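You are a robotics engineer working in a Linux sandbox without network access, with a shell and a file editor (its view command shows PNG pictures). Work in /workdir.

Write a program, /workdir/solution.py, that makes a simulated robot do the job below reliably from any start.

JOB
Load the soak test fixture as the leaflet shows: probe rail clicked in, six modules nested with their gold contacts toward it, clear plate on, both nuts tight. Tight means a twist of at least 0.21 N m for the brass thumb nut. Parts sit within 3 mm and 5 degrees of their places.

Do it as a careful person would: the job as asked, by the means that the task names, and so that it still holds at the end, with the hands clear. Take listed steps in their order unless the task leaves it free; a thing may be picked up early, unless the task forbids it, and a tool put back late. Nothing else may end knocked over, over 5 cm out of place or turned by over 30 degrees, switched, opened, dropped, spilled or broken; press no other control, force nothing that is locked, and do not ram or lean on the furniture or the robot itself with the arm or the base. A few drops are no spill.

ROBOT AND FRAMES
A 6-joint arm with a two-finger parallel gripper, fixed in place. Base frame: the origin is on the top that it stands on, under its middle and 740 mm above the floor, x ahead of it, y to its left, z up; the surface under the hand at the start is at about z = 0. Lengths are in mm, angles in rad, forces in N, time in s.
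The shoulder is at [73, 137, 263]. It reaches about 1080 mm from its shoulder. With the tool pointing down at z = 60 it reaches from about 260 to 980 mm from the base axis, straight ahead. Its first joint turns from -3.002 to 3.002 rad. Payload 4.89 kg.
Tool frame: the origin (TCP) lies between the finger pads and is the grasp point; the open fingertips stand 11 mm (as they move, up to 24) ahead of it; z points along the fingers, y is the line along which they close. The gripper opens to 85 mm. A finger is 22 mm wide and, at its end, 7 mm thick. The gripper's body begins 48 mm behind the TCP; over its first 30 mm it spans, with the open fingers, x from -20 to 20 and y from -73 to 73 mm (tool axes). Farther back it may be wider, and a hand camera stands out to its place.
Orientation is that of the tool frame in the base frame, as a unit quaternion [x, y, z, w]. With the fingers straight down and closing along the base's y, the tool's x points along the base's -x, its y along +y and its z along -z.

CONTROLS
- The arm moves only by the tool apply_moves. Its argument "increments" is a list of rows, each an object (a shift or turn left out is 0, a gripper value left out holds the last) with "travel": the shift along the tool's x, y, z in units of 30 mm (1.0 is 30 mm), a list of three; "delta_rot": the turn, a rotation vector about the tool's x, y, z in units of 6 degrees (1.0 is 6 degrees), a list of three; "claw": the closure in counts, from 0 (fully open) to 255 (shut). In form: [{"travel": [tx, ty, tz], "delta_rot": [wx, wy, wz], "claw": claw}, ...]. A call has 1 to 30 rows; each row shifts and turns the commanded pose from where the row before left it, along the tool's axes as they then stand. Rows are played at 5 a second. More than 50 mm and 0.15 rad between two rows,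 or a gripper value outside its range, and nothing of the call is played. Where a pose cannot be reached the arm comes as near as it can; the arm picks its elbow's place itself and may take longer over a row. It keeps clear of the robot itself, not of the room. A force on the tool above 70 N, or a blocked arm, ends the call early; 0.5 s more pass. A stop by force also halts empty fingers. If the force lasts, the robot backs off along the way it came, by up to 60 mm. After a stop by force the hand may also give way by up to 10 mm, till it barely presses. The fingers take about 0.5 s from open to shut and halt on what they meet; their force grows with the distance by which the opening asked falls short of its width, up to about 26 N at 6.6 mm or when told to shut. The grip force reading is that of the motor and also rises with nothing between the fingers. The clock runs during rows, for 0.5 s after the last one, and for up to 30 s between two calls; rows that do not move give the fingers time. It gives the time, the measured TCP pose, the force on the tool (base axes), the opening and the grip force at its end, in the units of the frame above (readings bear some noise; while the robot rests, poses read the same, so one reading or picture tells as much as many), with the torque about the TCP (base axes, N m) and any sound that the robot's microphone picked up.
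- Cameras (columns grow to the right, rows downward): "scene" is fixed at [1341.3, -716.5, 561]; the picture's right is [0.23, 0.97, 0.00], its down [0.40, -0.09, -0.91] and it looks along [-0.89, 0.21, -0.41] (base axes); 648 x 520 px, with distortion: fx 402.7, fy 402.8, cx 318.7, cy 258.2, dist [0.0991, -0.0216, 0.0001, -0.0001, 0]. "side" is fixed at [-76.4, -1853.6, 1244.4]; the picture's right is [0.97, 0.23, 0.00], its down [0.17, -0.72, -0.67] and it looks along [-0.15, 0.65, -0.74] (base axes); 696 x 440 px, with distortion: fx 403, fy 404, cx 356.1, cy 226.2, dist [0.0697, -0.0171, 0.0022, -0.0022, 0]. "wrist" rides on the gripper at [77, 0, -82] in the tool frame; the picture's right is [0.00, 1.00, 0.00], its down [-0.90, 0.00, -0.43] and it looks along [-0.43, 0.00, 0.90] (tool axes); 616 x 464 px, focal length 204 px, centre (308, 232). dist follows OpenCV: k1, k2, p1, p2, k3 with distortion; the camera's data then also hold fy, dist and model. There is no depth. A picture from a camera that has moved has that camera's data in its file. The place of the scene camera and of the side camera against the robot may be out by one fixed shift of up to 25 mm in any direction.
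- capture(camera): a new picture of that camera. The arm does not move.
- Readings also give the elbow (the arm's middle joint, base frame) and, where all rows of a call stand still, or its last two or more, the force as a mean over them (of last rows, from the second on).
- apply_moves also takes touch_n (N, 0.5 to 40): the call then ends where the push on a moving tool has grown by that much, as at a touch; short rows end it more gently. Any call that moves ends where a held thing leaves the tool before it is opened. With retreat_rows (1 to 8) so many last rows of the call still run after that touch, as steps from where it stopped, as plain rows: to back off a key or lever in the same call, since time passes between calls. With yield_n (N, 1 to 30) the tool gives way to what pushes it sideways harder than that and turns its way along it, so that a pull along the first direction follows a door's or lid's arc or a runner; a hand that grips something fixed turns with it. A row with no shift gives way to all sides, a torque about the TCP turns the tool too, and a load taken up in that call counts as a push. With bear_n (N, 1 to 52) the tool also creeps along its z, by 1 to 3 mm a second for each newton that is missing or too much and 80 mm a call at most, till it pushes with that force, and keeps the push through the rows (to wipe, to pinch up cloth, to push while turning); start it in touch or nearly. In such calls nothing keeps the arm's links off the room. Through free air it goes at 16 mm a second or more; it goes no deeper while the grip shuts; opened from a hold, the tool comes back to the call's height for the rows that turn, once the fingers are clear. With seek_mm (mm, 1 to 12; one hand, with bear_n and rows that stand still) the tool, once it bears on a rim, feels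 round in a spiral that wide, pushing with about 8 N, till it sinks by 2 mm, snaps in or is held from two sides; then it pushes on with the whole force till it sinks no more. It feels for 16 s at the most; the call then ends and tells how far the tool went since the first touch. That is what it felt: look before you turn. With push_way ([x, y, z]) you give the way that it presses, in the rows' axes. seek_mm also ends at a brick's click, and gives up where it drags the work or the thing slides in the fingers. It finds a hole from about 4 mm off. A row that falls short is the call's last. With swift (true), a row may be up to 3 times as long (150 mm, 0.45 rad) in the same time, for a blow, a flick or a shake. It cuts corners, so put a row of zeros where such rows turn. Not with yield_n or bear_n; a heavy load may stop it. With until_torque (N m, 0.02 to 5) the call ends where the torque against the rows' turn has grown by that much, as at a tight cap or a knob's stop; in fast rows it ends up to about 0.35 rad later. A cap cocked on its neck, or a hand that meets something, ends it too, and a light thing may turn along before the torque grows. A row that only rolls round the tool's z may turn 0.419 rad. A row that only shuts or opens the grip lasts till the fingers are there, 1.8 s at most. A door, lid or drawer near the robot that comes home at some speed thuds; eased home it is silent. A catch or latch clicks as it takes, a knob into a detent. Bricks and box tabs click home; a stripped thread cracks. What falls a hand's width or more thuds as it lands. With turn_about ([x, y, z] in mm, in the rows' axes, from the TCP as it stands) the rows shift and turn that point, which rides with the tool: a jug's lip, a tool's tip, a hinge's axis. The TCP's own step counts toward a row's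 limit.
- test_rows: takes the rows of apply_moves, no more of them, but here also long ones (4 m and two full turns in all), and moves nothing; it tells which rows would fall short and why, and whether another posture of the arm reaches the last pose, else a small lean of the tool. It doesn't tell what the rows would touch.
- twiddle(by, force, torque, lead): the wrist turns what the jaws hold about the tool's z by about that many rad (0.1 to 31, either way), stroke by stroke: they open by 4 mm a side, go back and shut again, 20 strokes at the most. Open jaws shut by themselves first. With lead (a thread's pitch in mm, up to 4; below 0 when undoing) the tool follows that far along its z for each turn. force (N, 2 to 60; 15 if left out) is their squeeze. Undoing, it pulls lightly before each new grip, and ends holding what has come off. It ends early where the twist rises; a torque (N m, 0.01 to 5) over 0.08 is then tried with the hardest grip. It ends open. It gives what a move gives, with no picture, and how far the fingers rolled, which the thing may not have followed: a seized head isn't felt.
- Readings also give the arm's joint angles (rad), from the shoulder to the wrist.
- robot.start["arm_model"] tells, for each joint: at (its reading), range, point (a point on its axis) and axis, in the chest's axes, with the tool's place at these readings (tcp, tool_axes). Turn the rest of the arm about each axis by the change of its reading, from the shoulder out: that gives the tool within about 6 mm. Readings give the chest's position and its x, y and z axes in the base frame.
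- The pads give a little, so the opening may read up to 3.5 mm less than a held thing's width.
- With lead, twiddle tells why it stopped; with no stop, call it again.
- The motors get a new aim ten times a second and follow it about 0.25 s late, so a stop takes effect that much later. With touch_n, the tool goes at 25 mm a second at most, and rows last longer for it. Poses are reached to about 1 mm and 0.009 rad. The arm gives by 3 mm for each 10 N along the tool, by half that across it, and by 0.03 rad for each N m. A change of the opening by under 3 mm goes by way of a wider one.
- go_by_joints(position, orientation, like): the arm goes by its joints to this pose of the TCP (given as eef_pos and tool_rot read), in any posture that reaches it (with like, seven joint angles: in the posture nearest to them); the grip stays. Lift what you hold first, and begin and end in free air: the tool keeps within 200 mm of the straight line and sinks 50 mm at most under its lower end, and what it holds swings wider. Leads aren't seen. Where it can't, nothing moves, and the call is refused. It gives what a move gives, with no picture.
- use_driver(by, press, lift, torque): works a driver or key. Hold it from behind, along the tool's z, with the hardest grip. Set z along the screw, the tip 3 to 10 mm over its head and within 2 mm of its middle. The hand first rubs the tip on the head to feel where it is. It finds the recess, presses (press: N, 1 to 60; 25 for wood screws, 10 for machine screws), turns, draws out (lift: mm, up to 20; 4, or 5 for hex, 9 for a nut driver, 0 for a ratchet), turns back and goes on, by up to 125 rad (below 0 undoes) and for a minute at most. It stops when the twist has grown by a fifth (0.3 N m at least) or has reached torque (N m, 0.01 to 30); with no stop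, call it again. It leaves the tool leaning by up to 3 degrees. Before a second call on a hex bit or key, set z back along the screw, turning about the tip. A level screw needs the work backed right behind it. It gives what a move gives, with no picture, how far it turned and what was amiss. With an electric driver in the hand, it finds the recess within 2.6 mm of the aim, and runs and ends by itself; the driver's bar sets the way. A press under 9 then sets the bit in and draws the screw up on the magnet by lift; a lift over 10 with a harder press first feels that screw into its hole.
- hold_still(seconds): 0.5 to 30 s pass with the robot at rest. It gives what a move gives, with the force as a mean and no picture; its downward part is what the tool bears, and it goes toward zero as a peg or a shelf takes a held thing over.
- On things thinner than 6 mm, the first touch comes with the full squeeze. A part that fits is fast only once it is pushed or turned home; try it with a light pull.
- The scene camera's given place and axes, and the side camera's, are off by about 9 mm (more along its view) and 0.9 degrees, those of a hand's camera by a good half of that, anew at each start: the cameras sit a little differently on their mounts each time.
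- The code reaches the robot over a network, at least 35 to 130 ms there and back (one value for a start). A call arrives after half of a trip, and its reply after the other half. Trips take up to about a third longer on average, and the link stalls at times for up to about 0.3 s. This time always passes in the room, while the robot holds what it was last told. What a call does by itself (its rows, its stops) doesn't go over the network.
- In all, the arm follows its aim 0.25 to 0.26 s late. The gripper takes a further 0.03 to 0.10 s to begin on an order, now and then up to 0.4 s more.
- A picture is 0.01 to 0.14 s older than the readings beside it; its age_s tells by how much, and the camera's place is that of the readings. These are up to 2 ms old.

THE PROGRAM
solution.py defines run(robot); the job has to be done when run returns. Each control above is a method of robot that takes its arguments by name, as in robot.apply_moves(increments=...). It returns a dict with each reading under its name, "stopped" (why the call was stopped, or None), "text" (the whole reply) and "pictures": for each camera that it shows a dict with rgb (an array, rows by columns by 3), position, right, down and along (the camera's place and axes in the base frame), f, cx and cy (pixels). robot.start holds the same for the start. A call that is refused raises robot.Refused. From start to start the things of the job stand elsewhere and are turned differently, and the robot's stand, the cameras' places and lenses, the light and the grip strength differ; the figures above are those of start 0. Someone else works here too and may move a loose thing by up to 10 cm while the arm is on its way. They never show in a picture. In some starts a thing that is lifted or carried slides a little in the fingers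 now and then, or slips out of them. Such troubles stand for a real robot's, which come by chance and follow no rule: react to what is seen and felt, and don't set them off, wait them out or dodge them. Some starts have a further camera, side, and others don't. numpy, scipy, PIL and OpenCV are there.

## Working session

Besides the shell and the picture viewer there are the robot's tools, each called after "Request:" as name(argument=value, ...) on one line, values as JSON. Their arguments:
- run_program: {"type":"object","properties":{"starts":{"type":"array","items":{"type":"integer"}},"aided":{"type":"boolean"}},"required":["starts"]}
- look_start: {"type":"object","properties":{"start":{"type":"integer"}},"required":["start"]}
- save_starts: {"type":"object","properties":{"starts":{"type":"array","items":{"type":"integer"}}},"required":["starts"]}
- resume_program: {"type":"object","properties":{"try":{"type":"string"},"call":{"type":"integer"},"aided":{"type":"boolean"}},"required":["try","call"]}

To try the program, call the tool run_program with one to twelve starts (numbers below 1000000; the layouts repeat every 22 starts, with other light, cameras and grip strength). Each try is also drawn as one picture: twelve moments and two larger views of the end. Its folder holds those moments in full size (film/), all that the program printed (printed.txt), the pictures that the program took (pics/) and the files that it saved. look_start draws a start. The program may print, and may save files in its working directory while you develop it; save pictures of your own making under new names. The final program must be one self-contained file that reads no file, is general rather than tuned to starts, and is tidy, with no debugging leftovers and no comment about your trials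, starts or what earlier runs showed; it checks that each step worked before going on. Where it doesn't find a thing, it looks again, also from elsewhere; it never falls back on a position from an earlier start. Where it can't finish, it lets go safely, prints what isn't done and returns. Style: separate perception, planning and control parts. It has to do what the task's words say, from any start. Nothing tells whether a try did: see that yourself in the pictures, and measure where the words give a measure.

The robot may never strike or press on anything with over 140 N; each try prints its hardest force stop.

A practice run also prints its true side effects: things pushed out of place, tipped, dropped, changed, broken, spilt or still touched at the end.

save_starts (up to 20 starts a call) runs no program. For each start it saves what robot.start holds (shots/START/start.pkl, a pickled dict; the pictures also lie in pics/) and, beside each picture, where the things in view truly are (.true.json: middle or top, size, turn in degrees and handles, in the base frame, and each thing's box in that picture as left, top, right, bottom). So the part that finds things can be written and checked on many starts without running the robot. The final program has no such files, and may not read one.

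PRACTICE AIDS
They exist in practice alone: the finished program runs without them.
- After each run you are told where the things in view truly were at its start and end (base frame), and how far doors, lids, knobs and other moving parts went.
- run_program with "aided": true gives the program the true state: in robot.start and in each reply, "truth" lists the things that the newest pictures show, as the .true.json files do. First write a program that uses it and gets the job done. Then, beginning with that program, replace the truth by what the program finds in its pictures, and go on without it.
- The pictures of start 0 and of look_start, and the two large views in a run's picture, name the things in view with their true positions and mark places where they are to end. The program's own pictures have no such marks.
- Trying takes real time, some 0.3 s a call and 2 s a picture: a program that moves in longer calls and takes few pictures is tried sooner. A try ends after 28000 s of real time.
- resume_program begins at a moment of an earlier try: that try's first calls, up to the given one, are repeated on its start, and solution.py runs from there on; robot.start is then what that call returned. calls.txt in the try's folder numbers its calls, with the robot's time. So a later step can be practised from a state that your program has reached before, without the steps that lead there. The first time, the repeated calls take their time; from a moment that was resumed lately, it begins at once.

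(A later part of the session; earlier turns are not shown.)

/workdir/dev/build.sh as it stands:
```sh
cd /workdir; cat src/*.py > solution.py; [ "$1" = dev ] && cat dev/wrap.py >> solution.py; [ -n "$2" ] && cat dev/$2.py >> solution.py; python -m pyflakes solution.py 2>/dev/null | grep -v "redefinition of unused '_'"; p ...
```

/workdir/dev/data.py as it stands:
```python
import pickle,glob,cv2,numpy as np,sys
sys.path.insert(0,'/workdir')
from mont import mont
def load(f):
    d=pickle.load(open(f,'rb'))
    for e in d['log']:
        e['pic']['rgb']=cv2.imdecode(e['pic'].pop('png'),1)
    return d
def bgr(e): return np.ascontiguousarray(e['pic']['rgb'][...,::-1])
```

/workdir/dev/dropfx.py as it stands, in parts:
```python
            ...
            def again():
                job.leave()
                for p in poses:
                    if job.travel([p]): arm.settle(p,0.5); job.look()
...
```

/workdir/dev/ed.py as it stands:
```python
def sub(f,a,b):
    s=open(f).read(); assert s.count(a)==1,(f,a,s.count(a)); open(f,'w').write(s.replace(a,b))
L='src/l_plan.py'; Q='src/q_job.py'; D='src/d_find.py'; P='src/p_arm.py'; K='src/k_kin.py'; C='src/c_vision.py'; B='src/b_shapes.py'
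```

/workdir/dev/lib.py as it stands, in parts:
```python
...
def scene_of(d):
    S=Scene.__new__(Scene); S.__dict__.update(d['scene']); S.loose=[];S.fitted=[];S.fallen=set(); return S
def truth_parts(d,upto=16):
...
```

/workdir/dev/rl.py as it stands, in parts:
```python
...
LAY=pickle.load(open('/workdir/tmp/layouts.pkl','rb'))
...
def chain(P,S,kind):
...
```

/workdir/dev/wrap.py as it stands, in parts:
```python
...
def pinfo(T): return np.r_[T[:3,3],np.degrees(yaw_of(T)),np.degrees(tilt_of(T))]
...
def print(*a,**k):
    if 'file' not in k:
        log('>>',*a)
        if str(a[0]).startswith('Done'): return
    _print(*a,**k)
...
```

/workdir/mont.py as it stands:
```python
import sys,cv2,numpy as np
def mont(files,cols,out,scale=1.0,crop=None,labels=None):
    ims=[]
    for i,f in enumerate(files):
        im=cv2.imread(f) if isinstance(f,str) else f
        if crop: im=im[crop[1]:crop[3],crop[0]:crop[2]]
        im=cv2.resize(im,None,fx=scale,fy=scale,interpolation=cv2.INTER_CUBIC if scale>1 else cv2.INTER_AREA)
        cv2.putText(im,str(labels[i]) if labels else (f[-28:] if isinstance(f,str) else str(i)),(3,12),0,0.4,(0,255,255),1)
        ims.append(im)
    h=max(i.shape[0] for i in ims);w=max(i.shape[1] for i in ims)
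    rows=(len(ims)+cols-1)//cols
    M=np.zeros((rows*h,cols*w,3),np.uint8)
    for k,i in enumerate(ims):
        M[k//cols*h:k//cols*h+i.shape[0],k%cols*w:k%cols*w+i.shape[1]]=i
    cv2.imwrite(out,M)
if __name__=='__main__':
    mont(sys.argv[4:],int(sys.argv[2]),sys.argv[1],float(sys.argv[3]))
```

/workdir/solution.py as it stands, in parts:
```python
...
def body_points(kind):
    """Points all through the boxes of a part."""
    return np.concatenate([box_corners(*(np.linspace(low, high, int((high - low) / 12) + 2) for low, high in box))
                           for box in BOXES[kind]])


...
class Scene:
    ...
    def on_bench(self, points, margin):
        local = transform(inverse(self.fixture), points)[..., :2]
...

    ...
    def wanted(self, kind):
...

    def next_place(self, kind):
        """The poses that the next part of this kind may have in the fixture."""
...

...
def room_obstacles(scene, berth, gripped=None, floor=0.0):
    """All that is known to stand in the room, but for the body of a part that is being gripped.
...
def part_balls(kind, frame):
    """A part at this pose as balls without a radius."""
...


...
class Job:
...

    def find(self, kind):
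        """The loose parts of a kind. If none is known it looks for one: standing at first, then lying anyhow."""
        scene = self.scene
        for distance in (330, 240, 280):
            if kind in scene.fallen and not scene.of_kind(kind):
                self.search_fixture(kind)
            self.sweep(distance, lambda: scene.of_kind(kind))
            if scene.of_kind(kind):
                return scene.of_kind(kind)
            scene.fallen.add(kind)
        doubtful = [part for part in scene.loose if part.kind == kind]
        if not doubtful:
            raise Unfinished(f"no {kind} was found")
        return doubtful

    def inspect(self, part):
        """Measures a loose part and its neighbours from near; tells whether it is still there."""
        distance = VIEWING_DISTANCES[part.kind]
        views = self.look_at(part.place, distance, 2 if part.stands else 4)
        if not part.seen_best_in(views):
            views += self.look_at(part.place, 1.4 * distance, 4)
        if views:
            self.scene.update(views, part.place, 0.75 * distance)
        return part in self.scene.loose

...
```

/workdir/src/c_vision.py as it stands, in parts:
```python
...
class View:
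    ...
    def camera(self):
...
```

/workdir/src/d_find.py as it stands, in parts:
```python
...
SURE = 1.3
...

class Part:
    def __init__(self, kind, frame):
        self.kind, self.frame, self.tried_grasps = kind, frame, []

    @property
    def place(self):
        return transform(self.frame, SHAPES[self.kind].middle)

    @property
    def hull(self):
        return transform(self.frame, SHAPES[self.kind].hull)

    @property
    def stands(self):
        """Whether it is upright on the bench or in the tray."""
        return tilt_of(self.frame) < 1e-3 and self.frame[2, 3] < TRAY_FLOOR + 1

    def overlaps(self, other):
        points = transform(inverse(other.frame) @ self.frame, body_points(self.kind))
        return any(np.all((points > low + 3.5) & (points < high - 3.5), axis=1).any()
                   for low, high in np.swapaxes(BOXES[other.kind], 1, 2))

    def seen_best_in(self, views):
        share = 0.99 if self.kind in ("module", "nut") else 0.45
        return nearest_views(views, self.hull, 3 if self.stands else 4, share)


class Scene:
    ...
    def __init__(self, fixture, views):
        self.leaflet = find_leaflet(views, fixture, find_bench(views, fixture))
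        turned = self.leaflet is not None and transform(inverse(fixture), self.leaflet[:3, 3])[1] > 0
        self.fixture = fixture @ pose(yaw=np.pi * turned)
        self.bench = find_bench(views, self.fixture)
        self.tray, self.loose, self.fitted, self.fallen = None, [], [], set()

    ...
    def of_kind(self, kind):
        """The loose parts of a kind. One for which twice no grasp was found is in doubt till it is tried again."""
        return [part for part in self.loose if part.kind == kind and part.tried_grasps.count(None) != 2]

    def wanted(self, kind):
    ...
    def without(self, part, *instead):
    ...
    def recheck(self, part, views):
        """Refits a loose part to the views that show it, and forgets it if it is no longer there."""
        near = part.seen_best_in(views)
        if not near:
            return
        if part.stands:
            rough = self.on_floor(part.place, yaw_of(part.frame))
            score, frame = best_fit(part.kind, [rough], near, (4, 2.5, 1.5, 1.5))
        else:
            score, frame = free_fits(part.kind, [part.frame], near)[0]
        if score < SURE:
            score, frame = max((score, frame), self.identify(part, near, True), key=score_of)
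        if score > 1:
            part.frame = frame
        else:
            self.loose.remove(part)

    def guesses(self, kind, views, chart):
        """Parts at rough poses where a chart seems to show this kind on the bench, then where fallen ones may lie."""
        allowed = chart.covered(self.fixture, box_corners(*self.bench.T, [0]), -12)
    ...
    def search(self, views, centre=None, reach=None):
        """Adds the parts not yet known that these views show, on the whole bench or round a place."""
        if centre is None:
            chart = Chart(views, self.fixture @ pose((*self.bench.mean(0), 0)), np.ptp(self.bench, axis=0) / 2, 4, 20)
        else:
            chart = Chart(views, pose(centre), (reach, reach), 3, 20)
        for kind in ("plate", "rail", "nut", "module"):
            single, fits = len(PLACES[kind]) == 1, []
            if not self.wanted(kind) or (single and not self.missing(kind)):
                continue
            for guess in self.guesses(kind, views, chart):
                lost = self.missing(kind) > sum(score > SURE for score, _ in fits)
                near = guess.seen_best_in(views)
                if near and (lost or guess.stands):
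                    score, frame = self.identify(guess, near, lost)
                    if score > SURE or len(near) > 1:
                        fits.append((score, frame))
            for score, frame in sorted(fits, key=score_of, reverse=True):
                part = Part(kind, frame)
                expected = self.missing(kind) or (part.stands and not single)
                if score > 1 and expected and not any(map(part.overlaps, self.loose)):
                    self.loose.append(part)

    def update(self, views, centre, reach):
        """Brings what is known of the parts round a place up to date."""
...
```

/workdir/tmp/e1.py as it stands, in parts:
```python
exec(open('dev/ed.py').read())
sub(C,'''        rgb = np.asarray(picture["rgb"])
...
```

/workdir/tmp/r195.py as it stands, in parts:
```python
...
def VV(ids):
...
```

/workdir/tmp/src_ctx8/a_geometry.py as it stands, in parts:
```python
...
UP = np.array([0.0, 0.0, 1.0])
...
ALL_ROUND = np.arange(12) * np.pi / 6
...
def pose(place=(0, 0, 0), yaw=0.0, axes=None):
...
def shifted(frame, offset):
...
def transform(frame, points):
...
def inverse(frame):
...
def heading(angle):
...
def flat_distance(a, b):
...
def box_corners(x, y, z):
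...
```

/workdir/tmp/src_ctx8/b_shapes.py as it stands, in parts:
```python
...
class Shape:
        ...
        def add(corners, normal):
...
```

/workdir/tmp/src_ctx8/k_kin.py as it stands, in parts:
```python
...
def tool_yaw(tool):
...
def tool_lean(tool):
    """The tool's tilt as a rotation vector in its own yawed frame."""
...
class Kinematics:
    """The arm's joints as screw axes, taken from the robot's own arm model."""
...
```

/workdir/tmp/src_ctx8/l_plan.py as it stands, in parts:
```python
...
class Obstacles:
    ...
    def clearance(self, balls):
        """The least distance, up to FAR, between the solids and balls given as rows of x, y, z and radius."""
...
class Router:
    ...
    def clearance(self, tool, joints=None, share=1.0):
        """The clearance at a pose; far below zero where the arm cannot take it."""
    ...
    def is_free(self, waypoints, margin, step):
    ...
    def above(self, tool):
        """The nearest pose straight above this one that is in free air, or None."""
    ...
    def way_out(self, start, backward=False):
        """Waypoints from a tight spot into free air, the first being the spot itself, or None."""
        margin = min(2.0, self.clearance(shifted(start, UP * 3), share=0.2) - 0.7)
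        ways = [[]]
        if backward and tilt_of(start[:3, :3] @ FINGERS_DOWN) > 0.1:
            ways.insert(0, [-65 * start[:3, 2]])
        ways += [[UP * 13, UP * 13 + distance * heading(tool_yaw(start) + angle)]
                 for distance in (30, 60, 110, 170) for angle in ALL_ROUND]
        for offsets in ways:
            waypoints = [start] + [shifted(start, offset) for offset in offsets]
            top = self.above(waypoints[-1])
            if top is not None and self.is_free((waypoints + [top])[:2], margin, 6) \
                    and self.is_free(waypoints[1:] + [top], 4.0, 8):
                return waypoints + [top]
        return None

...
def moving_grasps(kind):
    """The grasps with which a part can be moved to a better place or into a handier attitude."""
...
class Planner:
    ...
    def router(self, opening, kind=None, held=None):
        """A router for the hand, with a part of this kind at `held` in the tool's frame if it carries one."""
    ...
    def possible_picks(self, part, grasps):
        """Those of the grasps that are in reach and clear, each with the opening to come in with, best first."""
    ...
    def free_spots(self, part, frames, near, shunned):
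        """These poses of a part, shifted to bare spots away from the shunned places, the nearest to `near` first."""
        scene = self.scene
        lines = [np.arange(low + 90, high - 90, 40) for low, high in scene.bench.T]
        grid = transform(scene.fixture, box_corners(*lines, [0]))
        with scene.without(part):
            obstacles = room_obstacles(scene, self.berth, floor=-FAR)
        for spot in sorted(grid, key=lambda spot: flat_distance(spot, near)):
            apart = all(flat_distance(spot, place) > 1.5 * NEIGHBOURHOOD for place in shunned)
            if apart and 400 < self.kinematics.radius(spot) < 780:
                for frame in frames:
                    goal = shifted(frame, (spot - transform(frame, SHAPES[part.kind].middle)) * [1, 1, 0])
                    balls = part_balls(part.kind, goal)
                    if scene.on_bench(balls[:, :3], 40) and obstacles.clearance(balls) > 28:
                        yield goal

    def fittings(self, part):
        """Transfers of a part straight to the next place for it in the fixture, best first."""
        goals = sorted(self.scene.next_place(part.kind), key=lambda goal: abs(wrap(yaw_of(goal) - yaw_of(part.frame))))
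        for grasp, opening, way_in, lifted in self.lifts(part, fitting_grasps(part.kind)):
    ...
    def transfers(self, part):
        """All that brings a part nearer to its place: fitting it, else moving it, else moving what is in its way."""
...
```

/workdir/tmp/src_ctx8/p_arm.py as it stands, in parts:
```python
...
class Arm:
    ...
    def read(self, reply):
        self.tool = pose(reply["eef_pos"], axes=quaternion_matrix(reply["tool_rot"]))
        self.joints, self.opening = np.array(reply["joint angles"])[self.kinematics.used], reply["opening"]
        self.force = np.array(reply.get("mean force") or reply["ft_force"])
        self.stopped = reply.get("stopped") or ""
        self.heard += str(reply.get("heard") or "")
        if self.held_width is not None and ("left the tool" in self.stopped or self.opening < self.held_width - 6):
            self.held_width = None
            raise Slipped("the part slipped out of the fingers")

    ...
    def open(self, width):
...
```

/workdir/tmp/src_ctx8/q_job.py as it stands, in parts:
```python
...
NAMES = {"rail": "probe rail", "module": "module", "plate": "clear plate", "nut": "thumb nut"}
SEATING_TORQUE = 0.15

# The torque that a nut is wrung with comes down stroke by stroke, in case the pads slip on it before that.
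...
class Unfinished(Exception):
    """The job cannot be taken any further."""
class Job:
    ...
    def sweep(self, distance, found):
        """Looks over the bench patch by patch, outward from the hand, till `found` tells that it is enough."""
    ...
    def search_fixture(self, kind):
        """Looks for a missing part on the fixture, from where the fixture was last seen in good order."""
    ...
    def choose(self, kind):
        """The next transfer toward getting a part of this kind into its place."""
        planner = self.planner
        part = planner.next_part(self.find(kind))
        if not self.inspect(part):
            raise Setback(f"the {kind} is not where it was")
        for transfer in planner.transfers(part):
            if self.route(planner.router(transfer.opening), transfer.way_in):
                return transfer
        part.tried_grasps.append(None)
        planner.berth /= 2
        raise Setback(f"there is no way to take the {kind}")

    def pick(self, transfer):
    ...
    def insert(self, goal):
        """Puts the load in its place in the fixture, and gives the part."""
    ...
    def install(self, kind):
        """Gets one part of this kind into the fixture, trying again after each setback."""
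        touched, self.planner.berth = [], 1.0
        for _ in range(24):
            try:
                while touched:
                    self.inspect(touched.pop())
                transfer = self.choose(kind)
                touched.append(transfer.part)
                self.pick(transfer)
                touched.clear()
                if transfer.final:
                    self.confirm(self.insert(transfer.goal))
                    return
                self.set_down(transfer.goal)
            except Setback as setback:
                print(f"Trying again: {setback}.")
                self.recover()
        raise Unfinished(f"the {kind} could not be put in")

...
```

```bash
cd /workdir && export OMP_NUM_THREADS=1 OPENBLAS_NUM_THREADS=1 && cat > tmp/s195.py <<'E'
import sys; sys.path.insert(0,'/workdir/dev')
from lib import *
import pickle
d=pickle.load(open('/workdir/tmp/s195.pkl','rb')); S=scene_of(d); S.loose=[Part(*p) for p in d['loose']]; K=Kinematics(d['start']); Pl=Planner(K,S)
rail=S.of_kind('rail')[0]; rail.frame=pose((167.6,-144.2,0),np.radians(126.1))
E
cat > tmp/r195c.py <<'E'
from s195 import *
for g,o in itertools.islice(Pl.possible_picks(rail,moving_grasps('rail')),0,10):
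    tool=rail.frame@g.taking; R=Pl.router(o); e=R.way_out(tool,True)
    with S.without(rail): L=Pl.router(g.width,'rail',inverse(g.holding))
    print(g.taking[:3,3],np.degrees(tool_yaw(tool)).round(),np.degrees(tool_lean(tool)),'empty',e and len(e),'c',round(R.clearance(shifted(tool,UP*13)),1),round(L.clearance(shifted(tool,UP*13)),1))
    for lift in (13,24):
        out=[]
        for dist in (30,60,85,110,140,170):
            row=''
            for a in np.arange(24)*np.pi/12:
                w=[shifted(tool,UP*lift),shifted(tool,UP*lift+dist*heading(a))]; top=L.above(w[-1])
                row+= '.' if top is None else 's' if not L.is_free(w,4,8) else 'u' if not L.is_free([w[1],top],4,8) else 'O'
            out.append(row[:9]+row[-3:])
        print('   ',lift,*out)
E
cd tmp && timeout 300 python r195c.py
```

```text
[-88.18   0.    37.8 ] -54.0 [ 0. 15. -0.] empty 3 c 10.0 13.0
    13 ............ s........uu. sssO.....sss ssss.....sss sssss....sss sssss....sss
    24 ............ O........uu. OOOO.....OOO ssOO.....OOs sssOs....sss sssOs....sss
[-88.18   0.    37.8 ] 126.0 [  0. -15.   0.] empty 3 c 10.0 13.0
    13 ............ s........uu. sssO.....sss .........sss .........ss. .........ss.
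    24 ............ O........uu. OOOO.....OOO .........OOs .........ss. .........ss.
[-94.18   0.    37.8 ] -54.0 [ 0. 15. -0.] empty 3 c 10.0 13.0
    13 ............ s........uu. sssO.....sss ssss.....sss sssss....sss sssss....sss
    24 ............ O........uu. OOOO.....OOO sssO.....OOs sssOO....sss sssOO....sss
[-94.18   0.    37.8 ] 126.0 [  0. -15.   0.] empty 3 c 10.0 13.0
    13 ............ s........uu. sssO.....sss .........sss .........ss. .........ss.
    24 ............ O........uu. OOOO.....OOO .........OOs .........ss. .........ss.
[-46.88   0.    36.55] -54.0 [-0. 45. -0.] empty 3 c 5.7 8.7
    13 ............ s........uu. sssO.....sss ssss.....sss sssss....sss sssss....sss
    24 ............ O........uu. OOOO.....OOO ssOO.....OOs sssOO....sss sssOO....sss
[-46.88   0.    36.65] -54.0 [-0. 45. -0.] empty 3 c 5.7 8.7
    13 ............ s........uu. sssO.....sss ssss.....sss sssss....sss sssss....sss
    24 ............ O........uu. OOOO.....OOO ssOO.....OOs sssOO....sss sssOO....sss
[-93.93   0.    38.07] -54.0 [-0. 30.  0.] empty 3 c 10.0 13.0
    13 ............ s........uu. sssO.....sss ssss.....sss sssss....sss sssss....sss
    24 ............ O........uu. OOOO.....OOO sssO.....OOs sssOO....sss sssOO....sss
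[-93.93   0.    38.07] 126.0 [ -0. -30.   0.] empty 3 c 10.0 13.0
    13 ............ s........uu. s........sss .........ss. .........ss. .........s..
    24 ............ O........uu. O........OOO .........OO. .........ss. .........s..
[-99.93   0.    38.07] -54.0 [-0. 30.  0.] empty 3 c 10.0 13.0
    13 ............ s........uu. sssO.....sss ssss.....sss sssss....sss sssss....sss
    24 ............ O........uu. OOsO.....OOO sssO.....OOs sssOO....sss sssOO....sss
[-99.93   0.    38.07] 126.0 [ -0. -30.   0.] empty 3 c 10.0 13.0
    13 ............ s........uu. s........sss .........ss. .........ss. .........s..
    24 ............ O........uu. O........OOO .........OO. .........ss. .........s..
```

```bash
cd /workdir && export OMP_NUM_THREADS=1 OPENBLAS_NUM_THREADS=1 && cat > tmp/r195d.py <<'E'
import sys; sys.path.insert(0,'/workdir/tmp')
from r195 import *
loose=pickle.load(open('/workdir/tmp/s195.pkl','rb'))['loose']
ends=[i for i in range(30,548) if d['log'][i]['tag'][-1]=='inspect' and d['log'][i-1]['tag'][-1]!='inspect']
print(ends)
for i in (ends[0],ends[4],ends[9],ends[10],ends[11]):
    S.loose=[Part(*p) for p in loose]; rail=S.of_kind('rail')[0]; rail.frame=pose((167.6,-144.2,0),np.radians(126.1)); rail.tried_grasps=[None,None]; rail.doubted=True; S.fallen={'rail'}
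    t=time.time()
    if d['log'][i-1]['tag'][-1]=='sweep':
        V=VV((i-2,i-1)); c=np.mean([v.camera[:3,3] for v in V],axis=0)*[1,1,0]
        lines=[np.linspace(low, high, 2 * round((high - low) / 240) + 1)[1::2] for low, high in S.bench.T]
        c=min(transform(S.fixture, box_corners(*lines, [0])),key=lambda p:flat_distance(p,c)); S.search(V,c,228)
    else: S.search(VV(range(i-4,i)),S.fixture[:3,3],200)
    print(i,d['log'][i-1]['tag'][-1],[(transform(inverse(S.leaflet),p.place),pinfo(inverse(S.leaflet)@p.frame)[3:]) for p in S.loose if p.kind=='rail' and p is not rail],f'{time.time()-t:.0f}s',flush=True)
E
timeout 400 python tmp/r195d.py
```

```text
[53, 89, 125, 161, 189, 225, 261, 297, 333, 357, 389, 425, 461, 546]
53 sweep [(array([ 43.3 , 127.55,  86.38]), array([104.83,  29.82]))] 10s
189 search_fixture [(array([108.88, -18.16,  19.59]), array([178.32,  30.39]))] 26s
357 sweep [(array([-163.21,   -3.78,   46.77]), array([-170.79,   80.46]))] 17s
389 search_fixture [] 30s
425 sweep [(array([ 45.06, 125.4 ,  75.67]), array([97.36, 23.33]))] 11s
```

```bash
cd /workdir && export OMP_NUM_THREADS=1 OPENBLAS_NUM_THREADS=1 && cp -r src tmp/src_047 && python - <<'E'
exec(open('dev/ed.py').read())
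sub(L,'''        ways += [[UP * 13, UP * 13 + distance * heading(tool_yaw(start) + angle)]
                 for distance in (30, 60, 110, 170) for angle in ALL_ROUND]''','''        ways += [[UP * lift, UP * lift + distance * heading(tool_yaw(start) + angle)]
                 for lift, distances in ((13, (30, 60, 110, 170)), (23, (45, 85, 140)))
                 for distance in distances for angle in ALL_ROUND]''')
sub(D,'''class Part:
    def __init__(self, kind, frame):
        self.kind, self.frame, self.tried_grasps = kind, frame, []
''','''class Part:
    """A part as it was last seen. One in doubt may be something else, so the search for its kind goes on."""

    def __init__(self, kind, frame):
        self.kind, self.frame, self.tried_grasps, self.in_doubt = kind, frame, [], False
''')
sub(D,'''        self.tray, self.loose, self.fitted, self.fallen = None, [], [], set()''','''        self.tray, self.loose, self.fitted, self.forgotten, self.fallen = None, [], [], [], set()''')
sub(D,'''        """The loose parts of a kind. One for which twice no grasp was found is in doubt till it is tried again."""
        return [part for part in self.loose if part.kind == kind and part.tried_grasps.count(None) != 2]
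''','''        return [part for part in self.loose if part.kind == kind and not part.in_doubt]
''')
sub(D,'''        else:
            self.loose.remove(part)
''','''        else:
            self.loose.remove(part)
            self.forgotten.append(part)
''')
sub(D,'''not any(map(part.overlaps, self.loose)):
                    self.loose.append(part)
''','''not any(map(part.overlaps, self.loose)):
                    part.in_doubt = score < SURE and sum(map(part.overlaps, self.forgotten)) > 1
                    self.loose.append(part)
''')
sub(Q,'''        scene = self.scene
        for distance in (330, 240, 280):
            if kind in scene.fallen and not scene.of_kind(kind):
                self.search_fixture(kind)
            self.sweep(distance, lambda: scene.of_kind(kind))
            if scene.of_kind(kind):
                return scene.of_kind(kind)
            scene.fallen.add(kind)
        doubtful = [part for part in scene.loose if part.kind == kind]
        if not doubtful:
            raise Unfinished(f"no {kind} was found")
        return doubtful
''','''        scene = self.scene
        if scene.of_kind(kind):
            return scene.of_kind(kind)
        for distance in (330, 240, 280):
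            if kind in scene.fallen:
                self.search_fixture(kind)
            self.sweep(distance, lambda: scene.of_kind(kind))
            found = scene.of_kind(kind)
            if found:
                break
            scene.fallen.add(kind)
        for part in scene.loose:
            part.in_doubt &= part.kind != kind
        if not scene.of_kind(kind):
            raise Unfinished(f"no {kind} was found")
        return found or scene.of_kind(kind)
''')
sub(Q,'''        part.tried_grasps.append(None)
        planner.berth /= 2
''','''        part.tried_grasps.append(None)
        part.in_doubt = part.tried_grasps.count(None) % 3 == 0
        planner.berth /= 2.5
''')
sub(Q,'''        touched, self.planner.berth = [], 1.0
        for _ in range(24):
            try:
''','''        touched, self.planner.berth, deadline = [], 1.0, self.arm.time + SECONDS_PER_PART
        for _ in range(ATTEMPTS_PER_PART):
            if self.arm.time > deadline:
                break
            try:
''')
sub(Q,'''SEATING_TORQUE = 0.15
''','''ATTEMPTS_PER_PART, SECONDS_PER_PART = 24, 3000
SEATING_TORQUE = 0.15
''')
sub(P,'''        self.stopped = reply.get("stopped") or ""
''','''        self.time, self.stopped = reply["t"], reply.get("stopped") or ""
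''')
E
sed -i 's/S.loose=\[\];S.fitted=\[\];/S.loose=[];S.fitted=[];S.forgotten=[];/' dev/lib.py
cat > tmp/r195e.py <<'E'
from s195 import *
t=time.time(); T=next(Pl.transfers(rail),None); print(T and (T.final,T.grasp.taking[:3,3],np.degrees(tool_lean(T.part.frame@T.grasp.taking)),pinfo(T.goal)),time.time()-t, 't' in d['start'])
E
(cd tmp; python r195e.py); bash dev/build.sh; awk 'length>120' src/*.py; grep -n -B3 -A3 "not where" runs/047_start188/log.txt | cut -c1-170
```

```text
(True, array([-46.88,   0.  ,  36.65]), array([-0., 45., -0.]), array([ 427.41, -251.04,   14.  ,  134.87,    0.  ])) 0.667780876159668 True
2138 solution.py
55-[425|67]    ! the held thing left the tool; the commanded pose   [567.7, -217.7, 106.4] 0.0  
56-[425|67] >> Trying again: the part slipped out of the fingers.
57-[440|70]   fallen [ 103.6  167.8   15.  -156.8   89.8] missing 0
58:[457|74] >> Trying again: the module is not where it was.
59-[486|78] CHOOSE module [ 533.5  -67.    15.9 -154.6   89.8] RELOCATE [ 531.2  -71.1    0.  -104.2    0. ] lean [  7.6 -29.6] open 59.5 
60-[502|78]   grip 40.0 22.7 F [0.4 0.2 0.2] 
61-[512|79]   held change [0.1 0.  0.3] [0.  0.8 0. ] o 40.0 
```

```bash
cd /workdir && export OMP_NUM_THREADS=1 OPENBLAS_NUM_THREADS=1 && python - <<'E'
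exec(open('dev/ed.py').read())
s=open(Q).read(); a=s.index('    def find(self, kind):'); b=s.index('    def inspect(self, part):')
s=s[:a]+'''    def search_everywhere(self, kind):
        """Looks all over for a part of a kind: standing at first, then lying anyhow."""
        scene = self.scene
        for distance in (330, 240, 280):
            if kind in scene.fallen:
                self.search_fixture(kind)
            self.sweep(distance, lambda: scene.of_kind(kind))
            if scene.of_kind(kind):
                return
            scene.fallen.add(kind)

    def find(self, kind):
        """The loose parts of a kind. If none is known it searches; those in doubt then get another chance."""
        scene = self.scene
        if scene.of_kind(kind):
            return scene.of_kind(kind)
        self.search_everywhere(kind)
        found = scene.of_kind(kind)
        doubtful = [part for part in scene.loose if part.kind == kind and part.in_doubt]
        for part in doubtful:
            part.in_doubt = False
        if not found and not doubtful:
            raise Unfinished(f"no {kind} was found")
        return found or doubtful

'''+s[b:]
open(Q,'w').write(s)
E
bash dev/build.sh; python -m pyflakes solution.py; awk 'length>120' solution.py | wc -l; grep -n "truth\|pickle\|open(['\"]" solution.py
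cat > dev/mv.py <<'E'
from rl import *
import rl
for seed in range(int(sys.argv[1]),int(sys.argv[2])):
    R=np.random.default_rng(seed); b=sorted(LAY)[seed%len(LAY)]; l=LAY[b]
    for kind in ('rail','plate'):
        S=scene_of(l); K=Kinematics(l['start']); S.loose=[Part(*p) for p in l['parts']]
        if kind=='plate':
            for k in ('rail','module'):
                for p in S.of_kind(k): S.loose.remove(p); S.wanted(k) and S.fitted.append(Part(k,S.next_place(k)[0]))
        p=S.of_kind(kind)[0]; S.loose.remove(p); ob=room_obstacles(S,0,floor=-100)
        for _ in range(50):
            fr=shifted(p.frame,R.uniform(50,100)*heading(R.uniform(0,7)))
            if ob.clearance(part_balls(kind,fr))>3 and S.on_bench(transform(fr,body_points(kind)),0): break
        else: continue
        S.loose.append(Part(kind,fr)); t=time.time(); print(seed,f'L{b}',kind,*chain(Planner(K,S),S,kind),f'{time.time()-t:.0f}s',flush=True)
E
cd dev; (nohup nice python mv.py 0 110 > ../tmp/mv.txt 2>&1 &); sleep 20; cat ../tmp/mv.txt
```

```text
2144 solution.py
0
0 L0 rail r0 0s
0 L0 plate p0 0s
1 L1 rail r0 0s
1 L1 plate x x FAIL:plate[  47. -246.  179.]F[-433.   29.  179.] 3s
2 L2 rail r0 0s
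2 L2 plate p15 0s
3 L3 rail r0 0s
3 L3 plate p15 1s
4 L4 rail r0 0s
4 L4 plate p0 0s
5 L5 rail r0 0s
5 L5 plate p30 1s
6 L6 rail r0 0s
6 L6 plate p0 0s
7 L7 rail r39>0 r0 2s
7 L7 plate p30 0s
8 L8 rail r0 0s
8 L8 plate p0 0s
9 L9 rail r0 0s
9 L9 plate p15 0s
10 L10 rail r0 0s
10 L10 plate x x FAIL:plate[ 102. -189.  179.]F[-378.   83.  179.] 3s
11 L11 rail r0 0s
11 L11 plate p30 0s
12 L12 rail r0 0s
12 L12 plate p30 0s
13 L13 rail r0 0s
13 L13 plate p19>0 p0 3s
14 L14 rail r15 0s
14 L14 plate p15 0s
15 L15 rail r0 0s
15 L15 plate p45 0s
16 L16 rail r0 0s
16 L16 plate p16>0 p0 2s
17 L17 rail r30 0s
17 L17 plate p0 0s
18 L18 rail r0 0s
18 L18 plate p15 0s
python3.13: No module named pyflakes
```

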